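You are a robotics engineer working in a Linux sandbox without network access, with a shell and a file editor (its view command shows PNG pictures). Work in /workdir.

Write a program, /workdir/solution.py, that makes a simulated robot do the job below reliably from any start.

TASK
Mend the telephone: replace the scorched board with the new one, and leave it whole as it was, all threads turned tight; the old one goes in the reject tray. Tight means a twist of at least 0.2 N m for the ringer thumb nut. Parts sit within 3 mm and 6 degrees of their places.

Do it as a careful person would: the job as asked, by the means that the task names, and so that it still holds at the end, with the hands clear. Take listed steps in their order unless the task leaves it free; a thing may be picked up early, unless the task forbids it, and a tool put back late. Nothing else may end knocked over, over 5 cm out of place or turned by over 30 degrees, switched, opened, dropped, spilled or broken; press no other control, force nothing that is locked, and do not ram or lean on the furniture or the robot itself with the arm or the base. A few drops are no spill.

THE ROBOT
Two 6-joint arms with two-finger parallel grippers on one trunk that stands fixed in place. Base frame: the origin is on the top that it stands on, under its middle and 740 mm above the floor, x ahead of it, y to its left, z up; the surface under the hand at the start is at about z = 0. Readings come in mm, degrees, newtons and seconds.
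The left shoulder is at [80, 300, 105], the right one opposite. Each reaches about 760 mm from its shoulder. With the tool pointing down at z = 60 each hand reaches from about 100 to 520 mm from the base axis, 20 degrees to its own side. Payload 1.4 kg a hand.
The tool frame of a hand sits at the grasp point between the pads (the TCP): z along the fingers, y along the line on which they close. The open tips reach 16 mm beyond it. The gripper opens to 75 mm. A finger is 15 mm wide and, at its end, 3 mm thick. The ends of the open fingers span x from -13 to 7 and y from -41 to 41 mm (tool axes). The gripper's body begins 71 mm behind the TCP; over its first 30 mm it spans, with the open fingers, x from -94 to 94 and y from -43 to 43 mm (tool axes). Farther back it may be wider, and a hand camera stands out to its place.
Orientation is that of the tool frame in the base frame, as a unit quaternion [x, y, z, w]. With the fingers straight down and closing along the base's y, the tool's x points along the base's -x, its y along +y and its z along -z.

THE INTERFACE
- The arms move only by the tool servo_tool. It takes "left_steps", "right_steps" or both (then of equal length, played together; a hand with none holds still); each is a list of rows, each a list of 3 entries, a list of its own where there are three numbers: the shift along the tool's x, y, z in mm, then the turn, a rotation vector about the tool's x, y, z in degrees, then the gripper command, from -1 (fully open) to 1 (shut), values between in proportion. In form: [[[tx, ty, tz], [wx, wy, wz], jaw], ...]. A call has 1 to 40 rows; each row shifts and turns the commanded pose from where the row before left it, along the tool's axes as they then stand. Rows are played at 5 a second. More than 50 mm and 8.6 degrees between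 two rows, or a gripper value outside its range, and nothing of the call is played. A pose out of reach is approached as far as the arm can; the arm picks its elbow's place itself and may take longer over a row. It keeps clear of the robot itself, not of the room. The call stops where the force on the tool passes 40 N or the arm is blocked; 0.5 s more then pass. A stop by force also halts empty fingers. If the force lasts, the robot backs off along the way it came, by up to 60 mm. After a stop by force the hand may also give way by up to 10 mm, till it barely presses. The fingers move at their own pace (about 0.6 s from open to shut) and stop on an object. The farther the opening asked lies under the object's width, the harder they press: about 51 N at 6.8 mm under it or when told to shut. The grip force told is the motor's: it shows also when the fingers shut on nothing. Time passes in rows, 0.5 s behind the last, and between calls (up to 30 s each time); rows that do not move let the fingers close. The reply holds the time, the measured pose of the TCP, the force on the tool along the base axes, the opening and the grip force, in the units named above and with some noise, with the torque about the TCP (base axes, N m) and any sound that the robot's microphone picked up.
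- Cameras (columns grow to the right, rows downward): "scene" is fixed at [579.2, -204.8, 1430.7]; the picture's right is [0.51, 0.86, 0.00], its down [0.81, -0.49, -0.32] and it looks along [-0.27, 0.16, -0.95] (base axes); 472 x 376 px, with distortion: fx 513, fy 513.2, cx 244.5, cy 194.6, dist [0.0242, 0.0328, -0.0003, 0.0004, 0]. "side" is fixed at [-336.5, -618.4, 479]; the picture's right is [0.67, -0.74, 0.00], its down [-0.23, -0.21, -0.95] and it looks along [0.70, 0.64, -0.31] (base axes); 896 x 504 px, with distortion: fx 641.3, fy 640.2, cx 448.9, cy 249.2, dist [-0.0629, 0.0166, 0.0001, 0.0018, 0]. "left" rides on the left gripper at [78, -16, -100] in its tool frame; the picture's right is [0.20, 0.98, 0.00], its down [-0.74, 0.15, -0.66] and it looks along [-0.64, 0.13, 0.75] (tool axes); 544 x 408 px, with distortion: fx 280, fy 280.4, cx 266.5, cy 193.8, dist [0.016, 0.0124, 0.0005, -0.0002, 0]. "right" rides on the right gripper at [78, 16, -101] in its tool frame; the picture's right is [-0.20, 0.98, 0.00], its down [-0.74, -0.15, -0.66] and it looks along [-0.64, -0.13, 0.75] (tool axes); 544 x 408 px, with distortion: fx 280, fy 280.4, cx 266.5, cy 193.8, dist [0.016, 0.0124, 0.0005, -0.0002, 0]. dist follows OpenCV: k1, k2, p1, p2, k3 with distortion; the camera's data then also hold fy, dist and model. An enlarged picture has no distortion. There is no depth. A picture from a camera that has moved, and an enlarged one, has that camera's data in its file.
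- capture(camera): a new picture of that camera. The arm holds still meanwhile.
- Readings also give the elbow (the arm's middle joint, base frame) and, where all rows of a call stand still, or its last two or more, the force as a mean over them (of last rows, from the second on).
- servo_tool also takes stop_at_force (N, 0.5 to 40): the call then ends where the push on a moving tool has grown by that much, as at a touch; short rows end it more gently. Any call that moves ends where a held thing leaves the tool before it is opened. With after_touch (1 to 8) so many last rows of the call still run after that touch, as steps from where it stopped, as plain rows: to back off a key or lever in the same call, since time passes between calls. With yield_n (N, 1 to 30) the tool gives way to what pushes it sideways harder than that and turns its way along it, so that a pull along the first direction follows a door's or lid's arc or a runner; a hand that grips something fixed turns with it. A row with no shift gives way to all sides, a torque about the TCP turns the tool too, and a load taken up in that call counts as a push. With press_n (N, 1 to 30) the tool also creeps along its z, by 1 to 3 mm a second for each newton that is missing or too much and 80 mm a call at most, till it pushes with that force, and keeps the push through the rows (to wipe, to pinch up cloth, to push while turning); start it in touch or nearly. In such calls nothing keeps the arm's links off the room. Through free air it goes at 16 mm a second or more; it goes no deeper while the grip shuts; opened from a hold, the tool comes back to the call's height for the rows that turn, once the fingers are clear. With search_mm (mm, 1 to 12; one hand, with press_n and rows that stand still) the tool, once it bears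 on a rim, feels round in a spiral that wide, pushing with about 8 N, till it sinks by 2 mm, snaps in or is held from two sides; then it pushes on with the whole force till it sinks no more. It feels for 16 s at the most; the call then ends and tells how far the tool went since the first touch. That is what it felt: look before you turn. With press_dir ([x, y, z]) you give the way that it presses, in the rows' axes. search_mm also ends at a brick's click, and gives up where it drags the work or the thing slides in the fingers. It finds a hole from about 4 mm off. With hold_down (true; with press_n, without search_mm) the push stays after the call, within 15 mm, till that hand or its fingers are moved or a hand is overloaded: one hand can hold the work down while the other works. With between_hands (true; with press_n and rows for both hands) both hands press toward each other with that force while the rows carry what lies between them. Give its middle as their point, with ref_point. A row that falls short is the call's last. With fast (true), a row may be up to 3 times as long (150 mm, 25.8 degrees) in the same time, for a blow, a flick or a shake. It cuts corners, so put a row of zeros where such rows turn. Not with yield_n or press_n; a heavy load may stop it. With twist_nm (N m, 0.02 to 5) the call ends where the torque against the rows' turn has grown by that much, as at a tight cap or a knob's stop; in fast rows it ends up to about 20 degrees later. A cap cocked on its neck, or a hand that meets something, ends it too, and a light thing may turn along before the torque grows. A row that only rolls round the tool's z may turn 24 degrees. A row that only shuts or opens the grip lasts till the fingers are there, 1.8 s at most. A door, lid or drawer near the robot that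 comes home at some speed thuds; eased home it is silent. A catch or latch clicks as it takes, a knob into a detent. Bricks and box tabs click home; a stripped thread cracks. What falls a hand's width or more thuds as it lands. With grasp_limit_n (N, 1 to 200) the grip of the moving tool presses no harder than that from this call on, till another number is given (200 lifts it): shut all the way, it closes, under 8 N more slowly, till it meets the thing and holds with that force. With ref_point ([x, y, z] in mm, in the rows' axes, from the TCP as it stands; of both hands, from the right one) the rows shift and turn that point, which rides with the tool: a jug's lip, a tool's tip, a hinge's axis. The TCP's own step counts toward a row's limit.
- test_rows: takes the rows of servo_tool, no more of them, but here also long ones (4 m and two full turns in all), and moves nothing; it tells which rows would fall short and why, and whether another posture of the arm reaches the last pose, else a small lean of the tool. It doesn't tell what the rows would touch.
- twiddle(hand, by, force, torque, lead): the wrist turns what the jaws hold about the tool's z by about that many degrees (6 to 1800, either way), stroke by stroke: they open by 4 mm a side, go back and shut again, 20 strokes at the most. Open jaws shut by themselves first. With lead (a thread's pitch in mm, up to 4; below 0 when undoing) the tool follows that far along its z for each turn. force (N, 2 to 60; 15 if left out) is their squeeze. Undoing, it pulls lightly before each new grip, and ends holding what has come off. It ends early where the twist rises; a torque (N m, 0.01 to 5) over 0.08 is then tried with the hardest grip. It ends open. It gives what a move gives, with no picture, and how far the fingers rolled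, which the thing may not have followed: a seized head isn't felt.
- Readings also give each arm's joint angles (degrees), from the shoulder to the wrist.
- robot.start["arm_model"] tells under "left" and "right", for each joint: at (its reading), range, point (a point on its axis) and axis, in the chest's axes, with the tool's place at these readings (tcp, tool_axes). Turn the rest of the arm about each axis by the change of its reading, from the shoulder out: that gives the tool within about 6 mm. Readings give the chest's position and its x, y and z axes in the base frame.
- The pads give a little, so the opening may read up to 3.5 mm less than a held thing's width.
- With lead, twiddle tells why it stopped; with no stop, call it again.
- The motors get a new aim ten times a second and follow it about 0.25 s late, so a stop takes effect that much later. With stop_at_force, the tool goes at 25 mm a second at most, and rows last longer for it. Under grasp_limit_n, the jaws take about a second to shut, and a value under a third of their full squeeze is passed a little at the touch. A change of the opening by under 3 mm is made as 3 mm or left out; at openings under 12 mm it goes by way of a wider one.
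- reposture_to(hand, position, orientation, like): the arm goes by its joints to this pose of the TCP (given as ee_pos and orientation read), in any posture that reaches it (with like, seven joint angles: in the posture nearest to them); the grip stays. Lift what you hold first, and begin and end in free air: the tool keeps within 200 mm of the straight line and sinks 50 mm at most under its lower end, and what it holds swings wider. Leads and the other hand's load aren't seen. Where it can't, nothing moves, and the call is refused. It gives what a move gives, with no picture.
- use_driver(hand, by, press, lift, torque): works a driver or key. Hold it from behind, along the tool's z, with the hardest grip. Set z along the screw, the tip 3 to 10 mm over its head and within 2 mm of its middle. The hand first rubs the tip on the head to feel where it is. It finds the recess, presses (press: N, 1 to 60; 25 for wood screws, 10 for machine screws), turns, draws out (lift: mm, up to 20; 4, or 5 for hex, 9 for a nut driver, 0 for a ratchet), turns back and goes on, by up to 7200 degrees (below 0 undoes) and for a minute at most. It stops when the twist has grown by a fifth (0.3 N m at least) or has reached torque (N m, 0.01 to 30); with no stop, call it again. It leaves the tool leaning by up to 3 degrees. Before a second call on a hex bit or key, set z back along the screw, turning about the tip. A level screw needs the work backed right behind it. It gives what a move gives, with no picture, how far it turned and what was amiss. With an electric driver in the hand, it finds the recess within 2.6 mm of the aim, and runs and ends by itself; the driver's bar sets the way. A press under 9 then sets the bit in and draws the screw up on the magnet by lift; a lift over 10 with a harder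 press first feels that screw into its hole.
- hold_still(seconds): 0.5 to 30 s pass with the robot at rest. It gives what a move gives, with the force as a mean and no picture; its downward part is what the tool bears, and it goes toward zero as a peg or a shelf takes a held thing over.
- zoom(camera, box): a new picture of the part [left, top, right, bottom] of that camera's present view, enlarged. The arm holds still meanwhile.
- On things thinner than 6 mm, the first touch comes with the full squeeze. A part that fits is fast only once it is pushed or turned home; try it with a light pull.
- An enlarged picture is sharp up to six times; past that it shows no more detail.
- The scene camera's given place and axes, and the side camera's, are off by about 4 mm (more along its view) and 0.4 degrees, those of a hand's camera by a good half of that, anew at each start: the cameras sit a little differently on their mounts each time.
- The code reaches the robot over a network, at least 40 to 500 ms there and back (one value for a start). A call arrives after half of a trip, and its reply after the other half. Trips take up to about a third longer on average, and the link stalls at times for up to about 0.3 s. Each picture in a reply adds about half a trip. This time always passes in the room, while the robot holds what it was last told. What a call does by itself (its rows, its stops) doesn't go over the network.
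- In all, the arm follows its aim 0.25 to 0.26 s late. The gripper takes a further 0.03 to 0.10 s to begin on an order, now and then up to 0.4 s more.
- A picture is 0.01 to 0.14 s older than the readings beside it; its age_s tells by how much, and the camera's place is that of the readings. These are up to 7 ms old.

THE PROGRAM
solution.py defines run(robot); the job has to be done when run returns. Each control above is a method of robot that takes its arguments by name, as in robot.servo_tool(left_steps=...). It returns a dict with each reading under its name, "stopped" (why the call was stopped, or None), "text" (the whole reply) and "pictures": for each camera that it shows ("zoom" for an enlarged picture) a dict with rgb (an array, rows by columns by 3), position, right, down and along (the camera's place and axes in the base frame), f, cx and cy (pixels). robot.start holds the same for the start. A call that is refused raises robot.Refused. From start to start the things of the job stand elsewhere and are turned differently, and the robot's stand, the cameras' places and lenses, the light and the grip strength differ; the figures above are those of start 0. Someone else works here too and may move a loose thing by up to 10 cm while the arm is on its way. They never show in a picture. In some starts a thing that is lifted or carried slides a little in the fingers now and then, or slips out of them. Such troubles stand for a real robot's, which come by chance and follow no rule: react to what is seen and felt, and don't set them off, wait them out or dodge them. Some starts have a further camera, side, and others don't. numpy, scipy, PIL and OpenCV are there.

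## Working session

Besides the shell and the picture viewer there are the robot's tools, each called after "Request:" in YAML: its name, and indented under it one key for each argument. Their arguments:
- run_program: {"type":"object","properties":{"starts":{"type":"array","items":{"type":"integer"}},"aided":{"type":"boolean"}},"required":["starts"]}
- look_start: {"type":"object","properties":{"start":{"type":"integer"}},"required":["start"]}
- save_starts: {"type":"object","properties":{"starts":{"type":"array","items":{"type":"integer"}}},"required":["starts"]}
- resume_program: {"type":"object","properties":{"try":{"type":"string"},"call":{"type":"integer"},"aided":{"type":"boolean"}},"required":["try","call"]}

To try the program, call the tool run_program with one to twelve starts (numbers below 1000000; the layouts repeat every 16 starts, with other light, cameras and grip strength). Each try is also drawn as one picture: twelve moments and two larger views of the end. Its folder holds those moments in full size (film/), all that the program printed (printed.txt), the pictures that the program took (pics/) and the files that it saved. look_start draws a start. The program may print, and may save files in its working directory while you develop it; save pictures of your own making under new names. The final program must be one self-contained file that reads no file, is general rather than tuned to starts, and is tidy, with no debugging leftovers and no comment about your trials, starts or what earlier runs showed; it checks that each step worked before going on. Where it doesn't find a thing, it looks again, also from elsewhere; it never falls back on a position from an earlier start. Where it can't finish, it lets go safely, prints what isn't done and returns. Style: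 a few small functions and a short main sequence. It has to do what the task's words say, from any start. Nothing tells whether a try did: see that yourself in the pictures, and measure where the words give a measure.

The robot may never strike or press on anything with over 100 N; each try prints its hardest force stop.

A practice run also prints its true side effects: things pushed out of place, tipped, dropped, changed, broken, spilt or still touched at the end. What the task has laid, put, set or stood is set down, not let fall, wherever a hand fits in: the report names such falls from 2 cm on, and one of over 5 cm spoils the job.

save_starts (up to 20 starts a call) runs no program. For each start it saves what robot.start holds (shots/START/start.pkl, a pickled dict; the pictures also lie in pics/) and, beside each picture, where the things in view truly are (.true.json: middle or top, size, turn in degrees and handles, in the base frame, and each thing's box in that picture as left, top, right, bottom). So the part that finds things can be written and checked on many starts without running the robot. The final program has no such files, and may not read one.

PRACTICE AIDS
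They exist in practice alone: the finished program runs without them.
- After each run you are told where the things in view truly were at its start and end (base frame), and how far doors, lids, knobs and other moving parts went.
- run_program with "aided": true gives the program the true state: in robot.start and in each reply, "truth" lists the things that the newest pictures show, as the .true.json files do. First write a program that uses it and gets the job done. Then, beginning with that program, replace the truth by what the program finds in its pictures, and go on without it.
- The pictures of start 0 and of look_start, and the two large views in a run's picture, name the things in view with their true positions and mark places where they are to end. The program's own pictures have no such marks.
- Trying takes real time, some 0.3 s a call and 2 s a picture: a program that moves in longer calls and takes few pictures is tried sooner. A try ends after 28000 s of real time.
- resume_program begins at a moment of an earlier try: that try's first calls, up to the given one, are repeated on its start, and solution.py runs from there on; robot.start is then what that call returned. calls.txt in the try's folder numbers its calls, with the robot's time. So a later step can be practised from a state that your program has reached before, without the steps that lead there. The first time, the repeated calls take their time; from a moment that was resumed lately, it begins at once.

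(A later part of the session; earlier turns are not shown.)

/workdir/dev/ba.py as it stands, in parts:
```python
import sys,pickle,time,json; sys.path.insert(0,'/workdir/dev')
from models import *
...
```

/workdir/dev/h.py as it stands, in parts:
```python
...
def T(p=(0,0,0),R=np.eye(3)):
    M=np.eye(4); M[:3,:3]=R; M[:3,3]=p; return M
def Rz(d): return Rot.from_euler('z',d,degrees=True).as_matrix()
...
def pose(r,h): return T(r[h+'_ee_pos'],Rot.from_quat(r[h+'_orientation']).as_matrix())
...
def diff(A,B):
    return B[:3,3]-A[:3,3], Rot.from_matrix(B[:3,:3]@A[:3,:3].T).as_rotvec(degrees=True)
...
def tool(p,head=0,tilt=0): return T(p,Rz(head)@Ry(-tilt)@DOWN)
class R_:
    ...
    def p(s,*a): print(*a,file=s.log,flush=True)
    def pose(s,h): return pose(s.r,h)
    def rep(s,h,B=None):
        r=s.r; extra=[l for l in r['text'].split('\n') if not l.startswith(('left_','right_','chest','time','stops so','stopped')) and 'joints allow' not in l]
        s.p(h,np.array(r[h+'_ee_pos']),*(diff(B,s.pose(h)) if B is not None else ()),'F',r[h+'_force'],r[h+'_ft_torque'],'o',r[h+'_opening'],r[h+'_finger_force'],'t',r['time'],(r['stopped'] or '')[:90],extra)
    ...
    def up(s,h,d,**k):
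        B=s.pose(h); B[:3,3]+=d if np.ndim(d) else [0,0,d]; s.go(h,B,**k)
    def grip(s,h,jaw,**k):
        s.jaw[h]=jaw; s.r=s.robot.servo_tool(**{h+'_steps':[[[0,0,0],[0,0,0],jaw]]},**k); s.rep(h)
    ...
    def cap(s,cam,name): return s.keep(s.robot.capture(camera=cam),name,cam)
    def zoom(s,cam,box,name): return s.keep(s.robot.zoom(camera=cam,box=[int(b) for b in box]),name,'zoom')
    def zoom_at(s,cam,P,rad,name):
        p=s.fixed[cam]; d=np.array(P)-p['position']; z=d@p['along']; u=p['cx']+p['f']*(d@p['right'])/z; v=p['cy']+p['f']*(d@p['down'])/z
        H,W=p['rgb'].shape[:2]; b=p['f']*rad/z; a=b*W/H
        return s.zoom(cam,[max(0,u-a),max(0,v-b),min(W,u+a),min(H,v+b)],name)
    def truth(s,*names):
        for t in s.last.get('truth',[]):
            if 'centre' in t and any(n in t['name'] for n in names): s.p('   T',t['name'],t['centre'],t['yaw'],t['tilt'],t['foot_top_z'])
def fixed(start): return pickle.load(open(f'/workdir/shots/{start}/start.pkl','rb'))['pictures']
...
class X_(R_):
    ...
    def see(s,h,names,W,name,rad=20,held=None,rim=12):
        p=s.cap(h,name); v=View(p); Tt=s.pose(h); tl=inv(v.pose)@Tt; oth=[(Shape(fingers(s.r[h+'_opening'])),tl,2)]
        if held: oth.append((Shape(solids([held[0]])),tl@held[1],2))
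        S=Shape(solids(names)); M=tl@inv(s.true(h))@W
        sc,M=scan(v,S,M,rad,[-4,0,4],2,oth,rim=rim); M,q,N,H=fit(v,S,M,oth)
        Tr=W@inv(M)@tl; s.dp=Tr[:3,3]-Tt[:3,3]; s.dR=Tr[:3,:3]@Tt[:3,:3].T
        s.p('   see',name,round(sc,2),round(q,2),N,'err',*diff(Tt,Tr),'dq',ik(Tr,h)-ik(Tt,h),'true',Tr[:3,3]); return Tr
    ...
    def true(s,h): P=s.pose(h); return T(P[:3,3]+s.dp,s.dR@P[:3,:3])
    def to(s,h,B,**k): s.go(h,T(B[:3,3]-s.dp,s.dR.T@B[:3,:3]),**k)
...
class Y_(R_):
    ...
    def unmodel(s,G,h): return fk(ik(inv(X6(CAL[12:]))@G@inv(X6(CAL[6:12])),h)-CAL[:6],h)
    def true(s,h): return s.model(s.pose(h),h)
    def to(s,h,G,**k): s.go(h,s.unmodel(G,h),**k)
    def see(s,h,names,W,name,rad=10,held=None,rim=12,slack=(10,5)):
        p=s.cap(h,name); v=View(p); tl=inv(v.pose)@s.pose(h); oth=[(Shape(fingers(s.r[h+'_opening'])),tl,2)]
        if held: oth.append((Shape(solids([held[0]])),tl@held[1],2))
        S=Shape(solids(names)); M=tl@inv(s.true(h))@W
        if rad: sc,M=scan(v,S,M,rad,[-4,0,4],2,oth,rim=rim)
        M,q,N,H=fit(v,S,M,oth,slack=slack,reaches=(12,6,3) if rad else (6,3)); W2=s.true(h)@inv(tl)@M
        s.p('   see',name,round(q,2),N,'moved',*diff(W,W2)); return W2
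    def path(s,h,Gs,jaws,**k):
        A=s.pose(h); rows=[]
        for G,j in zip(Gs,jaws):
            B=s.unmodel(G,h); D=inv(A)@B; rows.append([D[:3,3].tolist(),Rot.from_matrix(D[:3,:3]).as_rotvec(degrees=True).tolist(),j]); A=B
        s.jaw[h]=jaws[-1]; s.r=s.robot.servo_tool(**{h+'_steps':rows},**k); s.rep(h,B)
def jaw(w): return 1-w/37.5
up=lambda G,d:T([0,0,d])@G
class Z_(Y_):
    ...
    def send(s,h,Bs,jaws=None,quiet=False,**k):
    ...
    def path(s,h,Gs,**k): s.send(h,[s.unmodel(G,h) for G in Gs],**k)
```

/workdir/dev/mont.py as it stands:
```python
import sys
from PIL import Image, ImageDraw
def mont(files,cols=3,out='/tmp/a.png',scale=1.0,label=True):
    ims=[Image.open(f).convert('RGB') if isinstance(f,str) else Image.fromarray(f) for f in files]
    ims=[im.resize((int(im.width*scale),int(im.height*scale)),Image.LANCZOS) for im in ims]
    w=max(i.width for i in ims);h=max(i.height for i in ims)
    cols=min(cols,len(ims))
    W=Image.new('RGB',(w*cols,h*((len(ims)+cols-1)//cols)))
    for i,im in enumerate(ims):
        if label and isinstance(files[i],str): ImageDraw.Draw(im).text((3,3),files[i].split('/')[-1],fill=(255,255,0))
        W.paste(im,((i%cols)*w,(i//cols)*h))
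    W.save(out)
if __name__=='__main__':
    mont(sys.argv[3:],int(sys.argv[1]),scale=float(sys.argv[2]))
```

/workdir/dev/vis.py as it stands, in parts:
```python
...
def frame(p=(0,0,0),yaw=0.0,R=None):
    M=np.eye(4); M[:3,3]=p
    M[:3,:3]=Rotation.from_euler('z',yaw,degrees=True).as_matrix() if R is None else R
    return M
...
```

View /tmp/a.png

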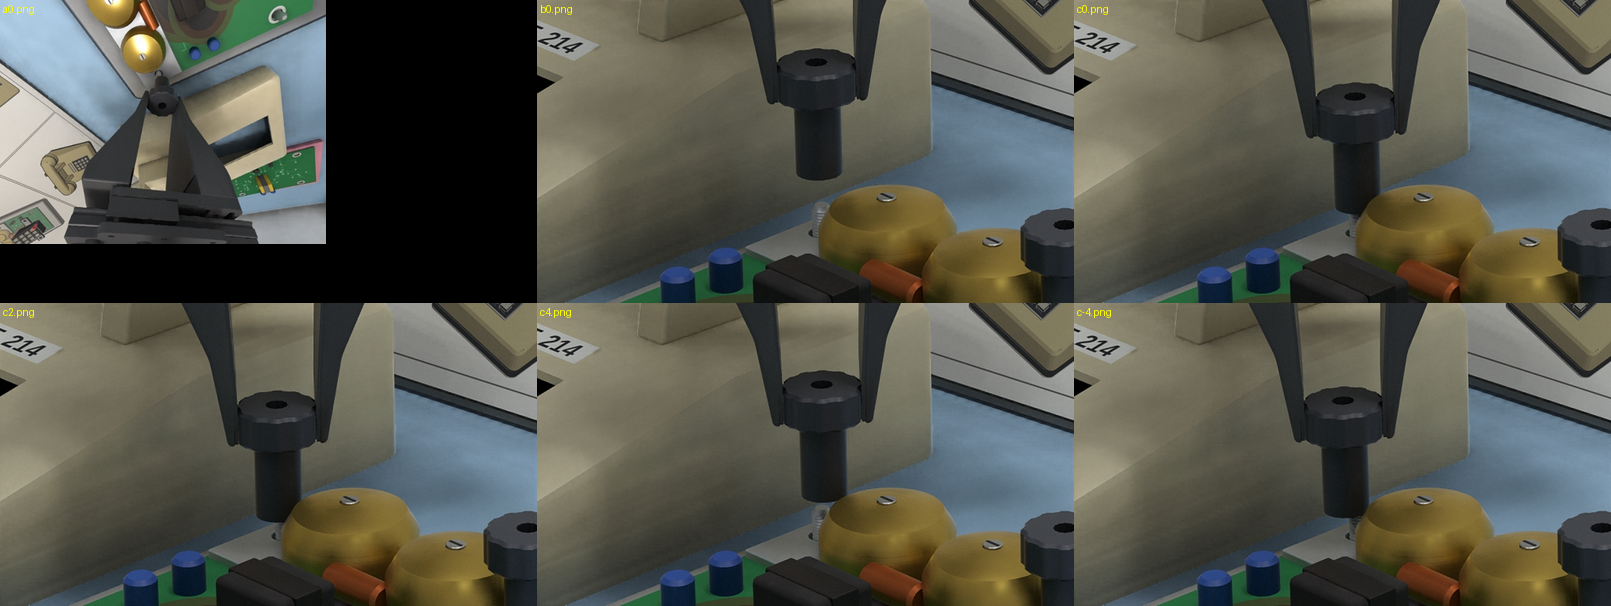

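```bash
cd /workdir; cat > solution.py <<'E'
import sys; sys.path.insert(0,'/workdir/dev')
from h import *
def run(robot):
    a=Z_(robot); a.fixed=fixed(0); L='left'; W=frame([270.7,72,0],-91.2); N=['base','old','ringer','nutR']; a.jaw[L]=1
    G=lambda hd,z,dx=0,dy=0:W@tool([-52+dx,62+dy,z],hd,0)
    def look(n):
        a.zoom_at('side',[332,123,50],45,n); a.truth('ringer thumb','telephone base')
    for dx,dy in ((0,0),(-2,0),(0,3),(-4,0),(0,-3)):
        a.to(L,G(140,78,dx,dy),fix=1)
        a.up(L,-15,step=3,stop_at_force=3); a.p('z',dx,dy,a.true(L)[2,3]); look(f'b{dx}{dy}')
        a.r=robot.servo_tool(left_steps=[[[0,0,0],[0,0,0],1]]*5,press_n=6,search_mm=5); a.rep(L); a.p(a.r['stopped']); a.cmd[L]=a.pose(L)
        a.p('z',a.true(L)[2,3]); look(f'c{dx}{dy}')
        a.up(L,12,stop_at_force=8)
E
```

```text
(no output)
```

Request:
resume_program:
  try: "010_start0"
  call: 224
  aided: true

```text
start 0: the program ran to its end; ended at 445 s after 35 calls; force stops 0; side effects: tel thumb nut is still touched; picture: runs/012_start0/film.png
truly, at the start (base frame, mm): telephone base middle [270.0, 72.0, 16.0], turned -91.0 degrees; new board middle [262.0, 423.0, 20.0], turned -88.0 degrees; telephone keypad middle [220.0, 73.0, 41.0], turned -91.0 degrees; telephone handset middle [322.0, 71.0, 95.0], turned -91.0 degrees; telephone housing middle [270.0, 72.0, 62.0], turned -91.0 degrees; reject tray top [345.0, -250.0, 4.0], turned -90.0 degrees; reject tray middle [345.0, -250.0, 16.0], turned -90.0 degrees; leaflet middle [576.0, 180.0, 133.0], turned -87.0 degrees; antistatic pad middle [262.0, 422.0, 4.0], turned -91.0 degrees; closure cover middle [365.0, -505.0, 22.0], turned 0.0 degrees; cover thumb nut middle [359.0, -640.0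, 8.0], turned 90.0 degrees; tray thumb nut middle [485.0, -640.0, 8.0], turned 90.0 degrees; cover thumb nut middle [297.0, -640.0, 8.0], turned 90.0 degrees; cover thumb nut middle [235.0, -640.0, 8.0], turned 90.0 degrees
truly, at the end (base frame, mm): telephone base middle [271.0, 73.0, 16.0], turned -91.0 degrees; new board middle [262.0, 423.0, 20.0], turned -88.0 degrees; bell ringer middle [333.0, 72.0, 32.0], turned -91.0 degrees; telephone keypad middle [153.0, -78.0, 21.0], turned -91.0 degrees; telephone handset middle [68.0, 542.0, 24.0], turned 47.0 degrees; ringer thumb nut middle [321.0, 125.0, 50.0], turned -86.0 degrees; ringer thumb nut middle [333.0, 20.0, 40.0], turned -91.0 degrees; telephone housing middle [334.0, 257.0, 50.0], turned -91.0 degrees; scorched board middle [276.0, 73.0, 30.0], turned -91.0 degrees; reject tray top [345.0, -250.0, 4.0], turned -90.0 degrees; cover thumb nut middle [235.0, -640.0, 8.0], turned 90.0 degrees; closure cover middle [365.0, -505.0, 22.0], turned 0.0 degrees; cover thumb nut middle [297.0, -640.0, 8.0], turned 90.0 degrees; cover thumb nut middle [359.0, -640.0, 8.0], turned 90.0 degrees; leaflet middle [576.0, 180.0, 133.0], turned -87.0 degrees; antistatic pad middle [262.0, 422.0, 4.0], turned -91.0 degrees
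```

```bash
cd /workdir/runs/012_start0; grep -v "332.0, 18.0" log.txt | cut -c1-400
```

```text
left [330.9 129.8  78.6] [-0.56 -0.45 -0.81] [ 0.08 -0.31  0.17] F [0.5, 0.3, 0.1] [0.0, 0.03, 0.03] o 23.4 50.5 t 333.2  []
left [332.1 130.3  71.1] [ 2.    0.29 10.87] [-0.01 -0.81  0.29] F [-0.5, 0.3, -0.5] [-0.01, -0.01, 0.0] o 23.4 51.3 t 334.9 stopped in row 5 (left hand): the force on the tool changed by as much as was asked; the c []
z 0 0 69.82242137390824
   T telephone base [270.0, 72.0, 16.0] -91.0 0 [0.0, 32.0]
   T ringer thumb nut [331.0, 122.0, 50.0] -89.0 1 [32.0, 67.0]
left [331.2 132.3  69.1] F [-0.6, -1.3, 3.8] [-0.05, 0.0, 0.0] o 23.2 51.2 t 352.7  ['the left tool went since the first touch: [-1.2, 1.1, 0.0]']
None
z 69.05442933204024
   T telephone base [270.0, 72.0, 16.0] -91.0 0 [0.0, 32.0]
   T ringer thumb nut [331.0, 121.0, 50.0] -89.0 5 [31.0, 68.0]
left [325.1 141.3  71.7] [-6.1  9.  -9.4] [2.33 1.58 0.07] F [-2.6, 0.7, 0.1] [0.0, -0.01, 0.05] o 23.2 51.3 t 354.2  []
left [330.2 132.8  75.3] [-1.27  0.61 -4.1 ] [ 0.71  0.55 -0.19] F [-1.7, 0.8, -0.8] [-0.01, 0.02, -0.01] o 23.2 51.1 t 355.8  []
left [332.3 132.9  71.1] [-4.55 12.41 -6.39] [3.18 2.31 0.04] F [0.4, -0.4, -0.3] [0.02, 0.02, -0.01] o 23.2 50.9 t 357.5 stopped in row 5 (left hand): the force on the tool changed by as much as was asked; the c []
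z -2 0 69.60315601688409
   T telephone base [270.0, 72.0, 16.0] -91.0 0 [0.0, 32.0]
   T ringer thumb nut [331.0, 125.0, 50.0] -89.0 0 [32.0, 67.0]
left [331.9 135.6  69.1] F [0.1, -0.9, 3.8] [-0.06, 0.0, 0.01] o 23.2 51.3 t 375.1  ['the left tool went since the first touch: [-0.8, 1.2, -0.3]']
None
z 68.82925250567034
   T telephone base [270.0, 72.0, 16.0] -92.0 0 [0.0, 32.0]
   T ringer thumb nut [331.0, 125.0, 49.0] -89.0 4 [31.0, 68.0]
left [325.4 146.   69.8] [ -6.5  10.4 -11.3] [2.57 1.91 0.1 ] F [-0.6, -0.3, -1.3] [-0.03, -0.04, 0.04] o 23.2 50.8 t 376.6  []
left [334.5 133.   76.9] [ 0.07  2.9  -2.48] [0.31 0.64 0.08] F [-1.7, 0.6, -0.5] [0.01, 0.0, 0.01] o 23.2 51.1 t 378.2  []
left [335.3 131.1  71.3] [-5.04 13.4  -5.74] [3.02 1.77 0.03] F [-0.7, 0.2, 0.1] [0.02, -0.01, 0.0] o 23.2 51.0 t 379.9 stopped in row 5 (left hand): the force on the tool changed by as much as was asked; the c []
z 0 3 69.82270353185115
   T telephone base [270.0, 72.0, 16.0] -92.0 0 [0.0, 32.0]
   T ringer thumb nut [335.0, 124.0, 50.0] -88.0 1 [32.0, 67.0]
left [335.5 131.8  65.5] F [0.9, -3.3, 2.6] [0.55, 0.12, -0.01] o 23.4 51.1 t 397.9  ['the left tool went since the first touch: [-0.4, 0.3, -1.6]']
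None
z 64.68329131906616
   T telephone base [270.0, 72.0, 16.0] -91.0 0 [0.0, 33.0]
   T ringer thumb nut [335.0, 123.0, 47.0] -86.0 0 [29.0, 64.0]
   T ringer thumb nut [332.0, 19.0, 41.0] -91.0 0 [24.0, 59.0]
left [333.9 133.8  66.1] [ -1.6   2.  -11.4] [0.47 0.68 0.15] F [0.1, -1.3, -3.9] [-0.06, -0.12, 0.01] o 23.2 51.2 t 399.4  []
left [330.3 136.3  76. ] [-1.18  2.18 -3.38] [ 0.25  0.83 -0.02] F [-1.2, 0.3, -0.3] [0.0, 0.0, -0.02] o 23.2 50.6 t 400.9  []
left [331.  136.   69.7] [-5.14  6.88 -2.27] [ 0.58  2.06 -0.04] F [0.7, 0.6, 0.2] [0.02, -0.01, -0.01] o 23.2 51.0 t 402.6 stopped in row 5 (left hand): the force on the tool changed by as much as was asked; the c []
z -4 0 68.2323450051569
   T telephone base [271.0, 73.0, 16.0] -91.0 0 [0.0, 32.0]
   T ringer thumb nut [330.0, 128.0, 50.0] -86.0 2 [32.0, 68.0]
   T ringer thumb nut [333.0, 20.0, 40.0] -91.0 0 [23.0, 58.0]
left [330.3 138.5  67.2] F [-0.1, -0.9, 4.4] [-0.09, -0.03, -0.01] o 23.2 51.2 t 420.4  ['the left tool went since the first touch: [-1.0, 0.7, -0.4]']
None
z 67.03381471666809
   T telephone base [271.0, 73.0, 16.0] -91.0 0 [0.0, 32.0]
   T ringer thumb nut [330.0, 128.0, 49.0] -86.0 4 [31.0, 68.0]
   T ringer thumb nut [333.0, 20.0, 40.0] -91.0 0 [23.0, 58.0]
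left [323.1 149.8  69.5] [-7.2 11.3 -9.7] [ 2.86  1.79 -0.03] F [-1.6, 0.6, -0.9] [-0.03, 0.0, -0.01] o 23.2 51.2 t 421.9  []
left [328.9 130.4  77.5] [ 0.4  -0.01 -1.94] [ 1.03  0.35 -0.31] F [-1.5, 1.2, -0.9] [-0.01, 0.0, -0.03] o 23.2 50.8 t 423.5  []
left [329.8 129.7  69.5] [-5.69 14.3  -7.6 ] [ 3.76  2.01 -0.23] F [-0.3, -1.0, 0.2] [-0.04, -0.05, -0.03] o 23.2 50.8 t 425.3 stopped in row 5 (left hand): the force on the tool changed by as much as was asked; the c []
z 0 -3 67.9421995688361
   T telephone base [271.0, 73.0, 16.0] -91.0 0 [0.0, 32.0]
   T ringer thumb nut [329.0, 122.0, 50.0] -86.0 1 [32.0, 67.0]
   T ringer thumb nut [333.0, 20.0, 40.0] -91.0 0 [23.0, 58.0]
left [328.3 131.   68. ] F [0.3, -0.3, 6.2] [-0.01, -0.06, 0.0] o 23.2 51.2 t 443.1  ['the left tool went since the first touch: [-1.6, 0.8, -0.2]']
None
z 67.2366505416923
   T telephone base [271.0, 73.0, 16.0] -91.0 0 [0.0, 32.0]
   T ringer thumb nut [328.0, 122.0, 49.0] -86.0 1 [31.0, 67.0]
   T ringer thumb nut [333.0, 20.0, 40.0] -91.0 0 [23.0, 58.0]
left [320.8 133.   69.8] [ -7.5   2.  -10.2] [ 0.77  2.05 -0.24] F [-0.9, 0.3, -0.7] [-0.02, -0.03, -0.02] o 23.2 51.1 t 444.6  []
```

```bash
cd /workdir; grep "thumb nut" runs/010_start0/log.txt | head -4; cat > solution.py <<'E'
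import sys; sys.path.insert(0,'/workdir/dev')
from h import *
def run(robot):
    a=Z_(robot); a.fixed=fixed(0); L='left'; W=frame([270.7,72,0],-91.2); N=['base','old','ringer','nutR']; a.jaw[L]=1
    G=lambda hd,z,dx=0,dy=0:W@tool([-52+dx,62+dy,z],hd,0)
    def look(n):
        a.zoom_at('side',[332,123,45],30,n); a.truth('ringer thumb','telephone base')
    a.to(L,G(140,80,0,1),fix=2); look('a'); a.cap(L,'h0'); a.zoom(L,[200,110,336,212],'hz0')
    C=a.cmd[L].copy(); out=[]
    for dx in (-3,-1.5,0,1.5,3):
      for dy in (-3,-1.5,0,1.5,3):
        a.send(L,[T([0,0,0])@a.cmd[L],T([dx,dy,0])@C,T([dx,dy,-8])@C],quiet=True,step=5); p0=a.true(L)[:3,3]
        a.send(L,[T([dx,dy,-18])@C],quiet=True,step=3); p=a.true(L)[:3,3]
        a.p(dx,dy,p0,p,a.r['left_force'],'SUNK' if p[2]<68 else '')
        a.send(L,[T([dx,dy,2])@C],quiet=True,step=5)
    look('b')
E
```

```text
   T ringer thumb nut [334.0, 123.0, 40.0] -91.0 0 [23.0, 58.0]
   T ringer thumb nut [332.0, 19.0, 40.0] -91.0 0 [23.0, 58.0]
   T ringer thumb nut [334.0, 122.0, 42.0] -91.0 0 [25.0, 60.0]
   T ringer thumb nut [332.0, 18.0, 40.0] -91.0 0 [23.0, 58.0]
```

Request:
resume_program:
  try: "010_start0"
  call: 224
  aided: true

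```text
start 0: the program ran to its end; ended at 440 s after 82 calls; force stops 0; side effects: tel thumb nut is still touched; picture: runs/013_start0/film.png
truly, at the start (base frame, mm): telephone base middle [270.0, 72.0, 16.0], turned -91.0 degrees; new board middle [262.0, 423.0, 20.0], turned -88.0 degrees; telephone keypad middle [220.0, 73.0, 41.0], turned -91.0 degrees; telephone handset middle [322.0, 71.0, 95.0], turned -91.0 degrees; telephone housing middle [270.0, 72.0, 62.0], turned -91.0 degrees; reject tray top [345.0, -250.0, 4.0], turned -90.0 degrees; reject tray middle [345.0, -250.0, 16.0], turned -90.0 degrees; leaflet middle [576.0, 180.0, 133.0], turned -87.0 degrees; antistatic pad middle [262.0, 422.0, 4.0], turned -91.0 degrees; closure cover middle [365.0, -505.0, 22.0], turned 0.0 degrees; cover thumb nut middle [359.0, -640.0, 8.0], turned 90.0 degrees; tray thumb nut middle [485.0, -640.0, 8.0], turned 90.0 degrees; cover thumb nut middle [297.0, -640.0, 8.0], turned 90.0 degrees; cover thumb nut middle [235.0, -640.0, 8.0], turned 90.0 degrees
truly, at the end (base frame, mm): telephone base middle [271.0, 75.0, 16.0], turned -91.0 degrees; new board middle [262.0, 423.0, 20.0], turned -88.0 degrees; bell ringer middle [333.0, 74.0, 32.0], turned -91.0 degrees; telephone keypad middle [153.0, -78.0, 21.0], turned -91.0 degrees; telephone handset middle [68.0, 542.0, 24.0], turned 47.0 degrees; ringer thumb nut middle [339.0, 128.0, 58.0], turned -88.0 degrees; ringer thumb nut middle [333.0, 22.0, 40.0], turned -91.0 degrees; telephone housing middle [334.0, 257.0, 50.0], turned -91.0 degrees; scorched board middle [276.0, 75.0, 30.0], turned -91.0 degrees; reject tray top [345.0, -250.0, 4.0], turned -90.0 degrees;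 cover thumb nut middle [235.0, -640.0, 8.0], turned 90.0 degrees; closure cover middle [365.0, -505.0, 22.0], turned 0.0 degrees; cover thumb nut middle [297.0, -640.0, 8.0], turned 90.0 degrees; leaflet middle [576.0, 180.0, 133.0], turned -87.0 degrees; cover thumb nut middle [359.0, -640.0, 8.0], turned 90.0 degrees; antistatic pad middle [262.0, 422.0, 4.0], turned -91.0 degrees
```

```bash
cd /workdir/runs/013_start0; cat log.txt | cut -c1-200;  python3 ../../dev/mont.py 3 1 a.png h0.png hz0.png
```

```text
left [331.9 129.9  80.4] [-0.6  -0.33 -1.  ] [-0.07  0.36  0.19] F [-0.6, 0.7, -0.3] [-0.01, 0.0, -0.01] o 23.4 50.7 t 333.9  []
   T telephone base [270.0, 72.0, 16.0] -91.0 0 [0.0, 32.0]
   T ringer thumb nut [331.0, 121.0, 59.0] -89.0 1 [41.0, 76.0]
   T ringer thumb nut [332.0, 18.0, 40.0] -91.0 0 [23.0, 58.0]
-3 -3 [334.   119.64  73.22] [332.69 119.97  69.18] [0.3, 1.0, 6.1] 
-3 -1.5 [333.96 120.7   72.01] [332.81 120.92  69.48] [1.0, 0.6, 6.2] 
-3 0 [332.67 121.41  71.87] [333.04 121.56  69.22] [0.1, 0.0, 5.8] 
-3 1.5 [332.48 122.43  71.2 ] [333.58 123.55  69.41] [0.7, 0.7, 5.0] 
-3 3 [333.82 124.75  72.74] [333.42 125.33  69.08] [-0.3, 0.2, 6.6] 
-1.5 -3 [336.14 119.95  74.42] [335.12 120.47  69.39] [1.3, 0.3, 5.7] 
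-1.5 -1.5 [336.5  121.52  72.77] [335.54 121.    69.39] [1.2, 0.1, 7.4] 
-1.5 0 [335.31 121.91  71.43] [336.49 122.59  69.2 ] [-0.1, 0.7, 5.9] 
-1.5 1.5 [335.72 123.98  72.91] [335.8  124.02  69.09] [0.2, 0.2, 6.5] 
-1.5 3 [336.77 126.39  72.71] [336.05 126.43  69.41] [1.0, -0.6, 5.5] 
0 -3 [337.59 121.97  73.49] [337.8  121.82  68.5 ] [1.2, 0.6, 3.5] 
0 -1.5 [338.63 121.8   72.01] [338.7  123.93  66.55] [2.4, -0.3, 4.7] SUNK
0 0 [338.26 124.43  71.21] [338.79 124.73  66.38] [-0.1, 0.2, 4.7] SUNK
0 1.5 [338.68 126.6   71.88] [338.83 125.9   66.46] [1.3, -0.8, 3.5] SUNK
0 3 [338.42 127.04  71.15] [338.43 126.7   66.43] [-0.8, -0.2, 4.5] SUNK
1.5 -3 [340.54 123.36  73.05] [340.52 123.7   69.47] [0.9, 0.0, 5.5] 
1.5 -1.5 [340.19 124.41  71.71] [340.85 124.14  69.51] [0.8, 0.6, 6.3] 
1.5 0 [340.71 125.65  71.64] [341.19 125.83  69.09] [0.2, -0.1, 5.2] 
1.5 1.5 [339.93 126.79  71.38] [340.69 126.55  69.45] [1.5, 0.4, 6.5] 
1.5 3 [340.42 127.74  73.01] [340.53 127.93  69.41] [0.5, 0.3, 5.2] 
3 -3 [343.07 123.07  73.54] [342.88 123.73  69.41] [1.1, 0.4, 5.4] 
3 -1.5 [343.25 125.26  71.54] [343.51 124.99  69.23] [2.7, 1.6, 7.8] 
3 0 [342.35 125.55  71.52] [342.5  125.18  69.45] [0.2, 0.2, 6.6] 
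3 1.5 [341.78 127.91  70.87] [342.02 127.23  69.46] [0.3, 0.4, 5.9] 
3 3 [342.5  128.96  71.54] [342.87 128.72  69.06] [1.8, 0.0, 7.4] 
   T telephone base [271.0, 75.0, 16.0] -91.0 0 [0.0, 32.0]
   T ringer thumb nut [338.0, 128.0, 58.0] -88.0 0 [40.0, 75.0]
   T ringer thumb nut [333.0, 22.0, 40.0] -91.0 0 [23.0, 58.0]
```

View /tmp/a.png

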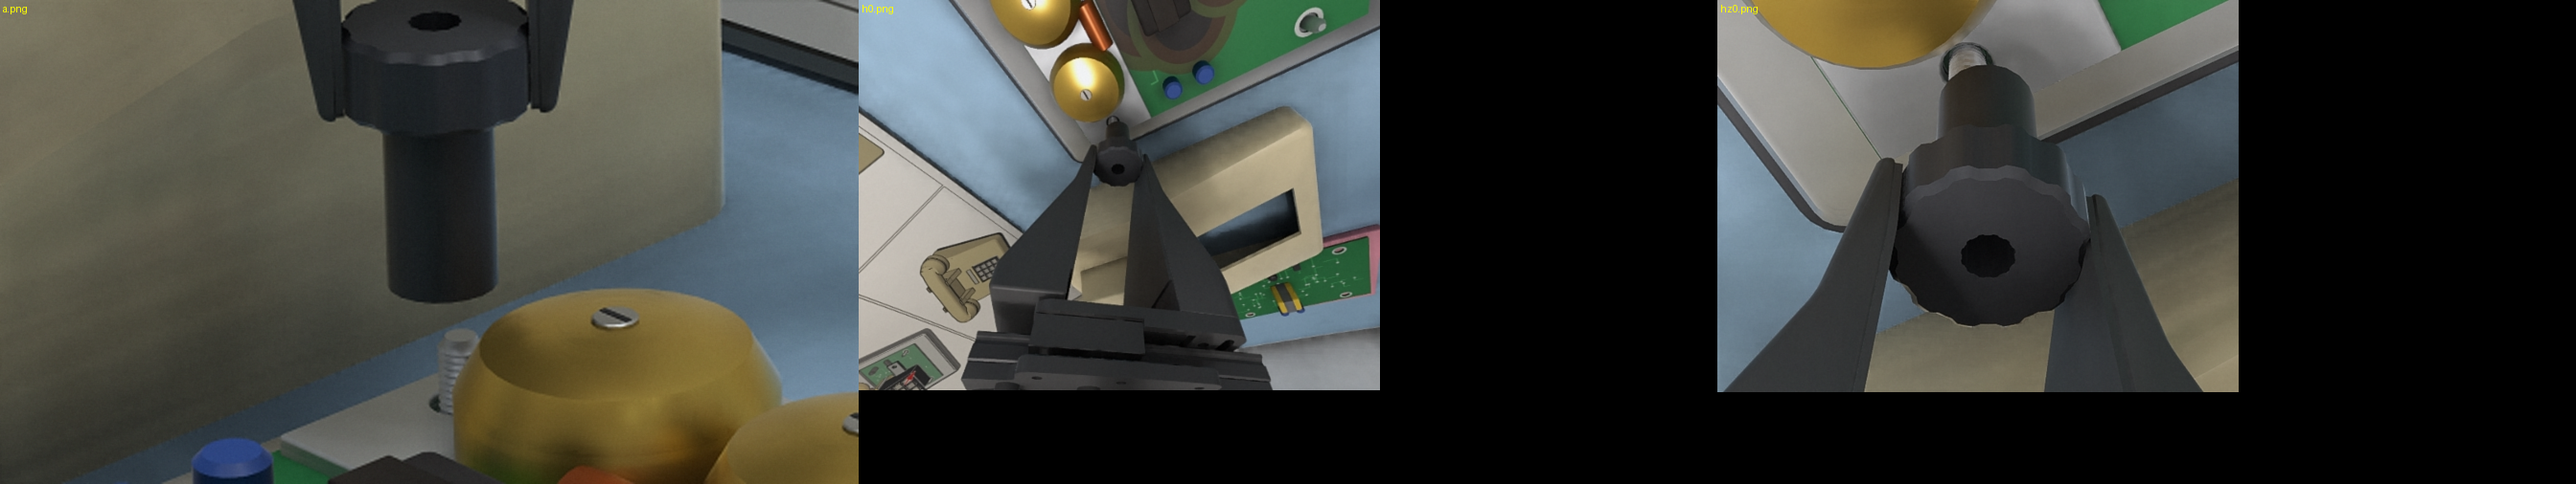

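```bash
cd /workdir
cat > solution.py <<'E'
import sys; sys.path.insert(0,'/workdir/dev')
from h import *
def run(robot):
    a=Z_(robot); a.fixed=fixed(0); L='left'; W=frame([270.7,72,0],-91.2); N=['base','old','ringer','nutR']; a.jaw[L]=1
    def look(n):
        a.zoom_at('side',[332,123,45],30,n); a.truth('ringer thumb','telephone base')
    look('a')
    P=a.true(L); a.cmd[L]=a.unmodel(T([0,-1.,-5.])@P,L)
    ax=inv(W)@P; c=np.array([334,122.5,0]); z0=P[2,3]
    def G(turn,dz): return T(c+[0,0,dz],Rz(turn))@T(-c)@P
    a.path(L,[G(0,-5)])
    a.path(L,[G(t,-5) for t in np.linspace(0,-180,28)[1:]]); look('b')
    z=63.5+2.5
    for i in range(15):
        G=lambda hd,dz=0:W@tool([-52,62,z+dz],hd,0)
        a.grip(L,jaw(44))
        a.path(L,[G(h) for h in np.linspace(-40,140,28)])
        if i%3==0: W=a.see(L,N,W,f'n{i}')
        a.to(L,G(140),fix=1); a.grip(L,1)
        for k in range(3 if i>8 else 1):
            hs=np.linspace(140,-40,28)[1:]; hs=hs[k*9:k*9+9] if i>8 else hs
            a.path(L,[G(h,-2) for h in hs],twist_nm=0.3)
            if a.r['stopped']: a.p(a.r['text']); break
        z-=0.2
        if i>7 or i%3==0: look(f'c{i}')
        if a.r['stopped']: break
    a.r=robot.hold_still(seconds=1); a.rep(L)
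    a.grip(L,jaw(44)); a.up(L,30); look('d')
E
```

```text
(no output)
```

Request:
resume_program:
  try: "013_start0"
  call: 265
  aided: true

```text
start 0: the program ran to its end; ended at 591 s after 95 calls; force stops 0; side effects: none; picture: runs/014_start0/film.png
truly, at the start (base frame, mm): telephone base middle [270.0, 72.0, 16.0], turned -91.0 degrees; new board middle [262.0, 423.0, 20.0], turned -88.0 degrees; telephone keypad middle [220.0, 73.0, 41.0], turned -91.0 degrees; telephone handset middle [322.0, 71.0, 95.0], turned -91.0 degrees; telephone housing middle [270.0, 72.0, 62.0], turned -91.0 degrees; reject tray top [345.0, -250.0, 4.0], turned -90.0 degrees; reject tray middle [345.0, -250.0, 16.0], turned -90.0 degrees; leaflet middle [576.0, 180.0, 133.0], turned -87.0 degrees; antistatic pad middle [262.0, 422.0, 4.0], turned -91.0 degrees; closure cover middle [365.0, -505.0, 22.0], turned 0.0 degrees; cover thumb nut middle [359.0, -640.0, 8.0], turned 90.0 degrees; tray thumb nut middle [485.0, -640.0, 8.0], turned 90.0 degrees; cover thumb nut middle [297.0, -640.0, 8.0], turned 90.0 degrees; cover thumb nut middle [235.0, -640.0, 8.0], turned 90.0 degrees
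truly, at the end (base frame, mm): telephone base middle [273.0, 80.0, 16.0], turned -93.0 degrees; new board middle [262.0, 423.0, 20.0], turned -88.0 degrees; bell ringer middle [335.0, 77.0, 31.0], turned -93.0 degrees; telephone keypad middle [153.0, -78.0, 21.0], turned -91.0 degrees; telephone handset middle [68.0, 542.0, 24.0], turned 47.0 degrees; ringer thumb nut middle [338.0, 129.0, 40.0], turned -114.0 degrees; ringer thumb nut middle [333.0, 25.0, 40.0], turned -93.0 degrees; telephone housing middle [334.0, 257.0, 50.0], turned -91.0 degrees; scorched board middle [278.0, 79.0, 30.0], turned -93.0 degrees; reject tray top [345.0, -250.0, 4.0], turned -90.0 degrees; cover thumb nut middle [235.0, -640.0, 8.0], turned 90.0 degrees; closure cover middle [365.0, -505.0, 22.0], turned 0.0 degrees; cover thumb nut middle [297.0, -640.0, 8.0], turned 90.0 degrees; leaflet middle [576.0, 180.0, 133.0], turned -87.0 degrees; cover thumb nut middle [359.0, -640.0, 8.0], turned 90.0 degrees; reject tray middle [345.0, -250.0, 16.0], turned -90.0 degrees
```

```bash
cd /workdir/runs/014_start0; grep -v "o 44\.\|o 43\.\|\[23.0, 58.0\]" log.txt | cut -c1-250
```

```text
   T telephone base [270.0, 72.0, 16.0] -91.0 0 [0.0, 32.0]
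   T ringer thumb nut [335.0, 122.0, 46.0] -88.0 0 [29.0, 64.0]
left [336.  130.9  67.7] [ 0.02 -0.14  4.89] [-0.    0.   -0.11] F [0.2, 0.2, 4.5] [0.09, 0.01, -0.01] o 23.2 50.9 t 385.0  []
left [339.8 126.2  68.6] [4.34 1.04 4.04] [ 0.01 -0.41  0.75] F [1.0, -0.3, 3.0] [-0.14, 0.15, 0.06] o 23.2 51.3 t 391.0  []
   T telephone base [270.0, 72.0, 16.0] -91.0 0 [0.0, 32.0]
   T ringer thumb nut [335.0, 122.0, 46.0] 94.0 0 [28.0, 63.0]
   see n0 0.57 522 moved [ 1.75  0.81 -0.07] [0.44 0.52 0.39]
left [334.7 129.8  69.1] F [-0.7, 0.0, 0.6] [0.03, 0.05, 0.02] o 23.2 51.3 t 401.7  []
left [342.2 128.2  69.3] [0.38 0.92 2.69] [ 0.32 -0.21  0.68] F [-1.2, -2.4, 3.0] [0.0, -0.35, 0.03] o 23.2 51.0 t 407.9  []
   T telephone base [271.0, 73.0, 16.0] -92.0 0 [0.0, 32.0]
   T ringer thumb nut [336.0, 123.0, 45.0] -86.0 0 [28.0, 63.0]
left [334.6 130.3  67.1] F [1.2, -1.2, -0.8] [0.09, 0.12, 0.03] o 23.4 51.0 t 418.3  []
left [342.5 129.7  67.9] [0.68 2.42 1.49] [0.45 0.08 0.94] F [-0.6, 2.7, -0.2] [-0.44, -0.44, 0.06] o 23.4 50.7 t 424.5  []
left [334.3 129.9  66.4] F [1.0, -0.8, -0.1] [0.06, 0.08, -0.06] o 23.4 50.8 t 434.2  []
left [342.4 129.2  67.1] [0.59 1.92 0.89] [ 0.69 -0.2   1.18] F [1.2, 0.8, 0.8] [-0.22, -0.25, 0.0] o 23.4 51.0 t 440.4  []
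   see n3 0.56 527 moved [0.37 1.56 0.27] [ 0.07 -0.12 -0.21]
left [334.4 131.6  66.7] F [-0.5, -0.8, -0.4] [0.0, 0.0, 0.04] o 23.4 50.4 t 450.4  []
left [341.9 129.   67.3] [-0.31  0.52  0.87] [ 0.23 -0.02  1.16] F [-0.8, 1.9, 0.3] [-0.39, -0.3, 0.07] o 23.4 50.9 t 456.6  []
   T telephone base [271.0, 74.0, 16.0] -92.0 0 [0.0, 32.0]
   T ringer thumb nut [335.0, 124.0, 44.0] 97.0 0 [26.0, 61.0]
left [334.6 131.4  66.9] F [1.2, -2.0, 0.1] [0.05, 0.01, -0.01] o 23.4 50.9 t 467.3  []
left [342.7 130.6  67.4] [0.5  2.12 1.17] [ 0.41 -0.17  0.79] F [-1.3, 1.0, -0.7] [-0.33, -0.44, 0.04] o 23.4 50.4 t 473.5  []
left [334.6 131.7  67.6] F [1.0, -0.9, 1.5] [0.02, 0.03, -0.01] o 23.4 51.1 t 483.2  []
left [342.9 131.   68. ] [0.7  2.52 1.97] [ 0.24 -0.36  0.53] F [1.5, -1.7, 1.5] [0.16, 0.03, 0.05] o 23.4 50.8 t 489.4  []
   see n6 0.57 527 moved [ 0.07  1.59 -0.1 ] [ 0.03  0.21 -0.15]
left [334.6 132.6  65.3] F [-1.2, 1.2, 0.2] [-0.27, -0.23, -0.01] o 23.5 51.5 t 499.8  []
left [342.2 131.   65.7] [-0.37  1.19  0.19] [ 0.26 -0.09  0.84] F [-1.7, 1.0, 0.3] [-0.35, -0.41, 0.04] o 23.5 51.4 t 505.8  []
   T telephone base [271.0, 76.0, 16.0] -92.0 0 [0.0, 32.0]
   T ringer thumb nut [336.0, 126.0, 42.0] -80.0 0 [25.0, 60.0]
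left [334.6 132.3  65.7] F [1.3, -0.9, 0.3] [0.0, 0.09, 0.0] o 23.5 51.4 t 515.9  []
left [343.2 132.2  66.1] [0.64 2.39 0.79] [ 0.31 -0.2   0.84] F [-0.4, 0.0, -0.1] [-0.3, -0.42, 0.05] o 23.5 51.5 t 522.1  []
left [334.3 132.4  65.4] F [-0.9, 0.5, -1.3] [-0.27, -0.16, 0.03] o 23.7 50.6 t 532.5  []
left [343.8 132.4  65.7] [1.24 2.59 0.59] [ 0.48 -0.62  0.77] F [1.0, -1.3, 2.3] [0.07, 0.02, 0.05] o 23.7 50.6 t 538.7  []
   T telephone base [272.0, 77.0, 16.0] -92.0 0 [0.0, 32.0]
   T ringer thumb nut [337.0, 127.0, 41.0] -79.0 0 [24.0, 59.0]
   see n9 0.56 537 moved [ 0.88  1.98 -0.17] [-0.02 -0.01 -0.29]
left [335.7 134.3  65. ] F [-0.4, 0.5, 0.4] [-0.21, -0.1, 0.05] o 23.7 50.9 t 549.2  []
left [338.7 135.9  67.6] [-1.58 -0.61  1.54] [-0.22 -0.14  0.62] F [-2.7, -0.7, 0.3] [0.14, -0.35, 0.02] o 23.7 51.0 t 551.5  []
left [343.1 135.5  67.9] [-1.32  0.91  1.3 ] [ 0.08 -0.25  0.96] F [-2.1, -1.3, 1.3] [0.18, -0.41, -0.01] o 23.7 50.8 t 553.9  []
left [344.2 132.7  65.4] [0.61 1.3  0.74] [ 0.22 -0.51  0.61] F [0.8, -0.8, 1.1] [0.09, 0.02, 0.04] o 23.7 51.5 t 556.3  []
   T telephone base [273.0, 79.0, 16.0] -93.0 0 [0.0, 32.0]
left [335.9 133.9  64.6] F [1.3, -1.2, -0.1] [0.06, 0.19, 0.01] o 23.7 51.0 t 566.4  []
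left [338.8 137.6  67.4] [-1.47  1.09  1.54] [-0.35 -0.24  0.87] F [-0.9, -0.8, 2.3] [0.48, -0.03, 0.01] o 23.7 50.8 t 569.0  []
left [343.2 136.6  67.8] [-1.22  2.01  1.4 ] [ 0.39 -0.06  1.11] F [-1.9, 0.5, 0.5] [-0.02, -0.61, 0.06] o 23.7 51.0 t 571.4  []
left [345.4 134.2  65.2] [1.82 2.8  0.74] [ 0.42 -0.69  0.85] F [1.6, -0.8, 0.8] [0.09, -0.15, 0.03] o 23.7 50.6 t 573.8  []
   T telephone base [273.0, 79.0, 16.0] -93.0 0 [0.0, 32.0]
left [336. 134.  65.] F [1.4, -0.9, 0.1] [0.09, 0.18, 0.04] o 23.7 51.3 t 584.4  []
left [337.  135.7  67. ] [-3.26 -0.81  1.34] [ 1.03 -1.18 24.12] F [0.9, 0.4, 0.8] [-0.12, 0.06, -0.04] o 23.7 51.1 t 587.3 stopped in row 8 (left hand): the torque grew by the amount asked; the commanded pose is n []
time: 587.3
left_ee_pos: [337.0, 135.7, 67.0]
left_orientation: [-0.072, 0.997, 0.023, -0.032]
left_force: [0.9, 0.4, 0.8]
left_ft_torque: [-0.12, 0.06, -0.04]
left_opening: 23.7
left_finger_force: 51.1
left_joint angles: [26.4, 24.0, 0.0, 89.4, 71.1, 90.4, 34.7]
left_elbow: [173.9, 243.0, 346.0]
right_ee_pos: [200.1, -499.9, 130.1]
right_orientation: [0.451, 0.893, -0.001, 0.0]
right_force: [-0.1, -0.3, -0.9]
right_ft_torque: [-0.02, 0.01, -0.03]
right_opening: 75.0
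right_finger_force: 0.0
right_joint angles: [-54.7, 3.4, 0.0, 100.0, 76.5, 90.1, -1.1]
right_elbow: [81.0, -329.0, 368.9]
left joints allow a turn about the tool's z of: [160.0, -80.0]
chest position: [0.0, -0.2, 105.1]
chest axes: [[1.0, 0.0, 0.0], [0.0, 1.0, 0.0], [0.0, 0.0, 1.0]]
stops so far: 3
stopped in row 8 (left hand): the torque grew by the amount asked; the commanded pose is now the measured one
   T telephone base [273.0, 80.0, 16.0] -93.0 0 [0.0, 32.0]
left [337.1 135.9  67. ] F [0.2, -1.3, -0.2] [-0.02, 0.02, -0.07] o 23.7 51.0 t 589.3  []
   T telephone base [273.0, 80.0, 16.0] -93.0 0 [0.0, 32.0]
```

```bash
cd /workdir; tail -8 runs/014_start0/calls.txt; cat > solution.py <<'E'
import sys; sys.path.insert(0,'/workdir/dev')
from h import *
def run(robot):
    a=Z_(robot); a.fixed=fixed(0); L='left'; a.jaw[L]=1
    def look(n):
        a.zoom_at('side',[332,123,45],30,n); a.truth('ringer thumb','telephone base')
    P=a.true(L); c=np.array([338,129,0]); R0=a.pose(L)
    def G(turn,dz): return T(c+[0,0,dz],Rz(turn))@T(-c)@P
    def step(t,dz):
        a.path(L,[G(t,dz)],quiet=True); a.r=robot.hold_still(seconds=0.5)
        a.p(t,dz,'meas',diff(R0,a.pose(L))[1][2].round(1),a.r['left_force'],a.r['left_ft_torque'],[l for l in a.r['text'].split('\n') if 'heard' in l],a.r['stopped'])
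    for t in range(0,-22,-3): step(t,0)
    look('a')
    for t in range(-21,-64,-3): step(t,-30)
    look('b')
    for t in range(-60,-10,3): step(t,-30)
    look('c')
E
```

```text
353 582.9 s servo_tool
354 584.4 s servo_tool
355 587.3 s servo_tool
356 587.3 s zoom
357 589.3 s hold_still
358 590.3 s servo_tool
359 591.0 s servo_tool
360 591.1 s zoom
```

Request:
resume_program:
  try: "014_start0"
  call: 356
  aided: true

```text
start 0: the program ran to its end; ended at 663 s after 83 calls; force stops 0; side effects: tel thumb nut is still touched; picture: runs/015_start0/film.png
truly, at the start (base frame, mm): telephone base middle [270.0, 72.0, 16.0], turned -91.0 degrees; new board middle [262.0, 423.0, 20.0], turned -88.0 degrees; telephone keypad middle [220.0, 73.0, 41.0], turned -91.0 degrees; telephone handset middle [322.0, 71.0, 95.0], turned -91.0 degrees; telephone housing middle [270.0, 72.0, 62.0], turned -91.0 degrees; reject tray top [345.0, -250.0, 4.0], turned -90.0 degrees; reject tray middle [345.0, -250.0, 16.0], turned -90.0 degrees; leaflet middle [576.0, 180.0, 133.0], turned -87.0 degrees; antistatic pad middle [262.0, 422.0, 4.0], turned -91.0 degrees; closure cover middle [365.0, -505.0, 22.0], turned 0.0 degrees; cover thumb nut middle [359.0, -640.0, 8.0], turned 90.0 degrees; tray thumb nut middle [485.0, -640.0, 8.0], turned 90.0 degrees; cover thumb nut middle [297.0, -640.0, 8.0], turned 90.0 degrees; cover thumb nut middle [235.0, -640.0, 8.0], turned 90.0 degrees
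truly, at the end (base frame, mm): telephone base middle [272.0, 82.0, 16.0], turned -95.0 degrees; new board middle [262.0, 423.0, 20.0], turned -88.0 degrees; bell ringer middle [333.0, 77.0, 31.0], turned -95.0 degrees; telephone keypad middle [153.0, -78.0, 21.0], turned -91.0 degrees; telephone handset middle [68.0, 542.0, 24.0], turned 47.0 degrees; ringer thumb nut middle [339.0, 129.0, 40.0], turned -109.0 degrees; ringer thumb nut middle [330.0, 26.0, 40.0], turned -94.0 degrees; telephone housing middle [334.0, 257.0, 50.0], turned -91.0 degrees; scorched board middle [277.0, 82.0, 30.0], turned -95.0 degrees; reject tray top [345.0, -250.0, 4.0], turned -90.0 degrees; cover thumb nut middle [235.0, -640.0, 8.0], turned 90.0 degrees; closure cover middle [365.0, -505.0, 22.0], turned 0.0 degrees; cover thumb nut middle [297.0, -640.0, 8.0], turned 90.0 degrees; leaflet middle [576.0, 180.0, 133.0], turned -87.0 degrees; cover thumb nut middle [359.0, -640.0, 8.0], turned 90.0 degrees; antistatic pad middle [262.0, 422.0, 4.0], turned -91.0 degrees
```

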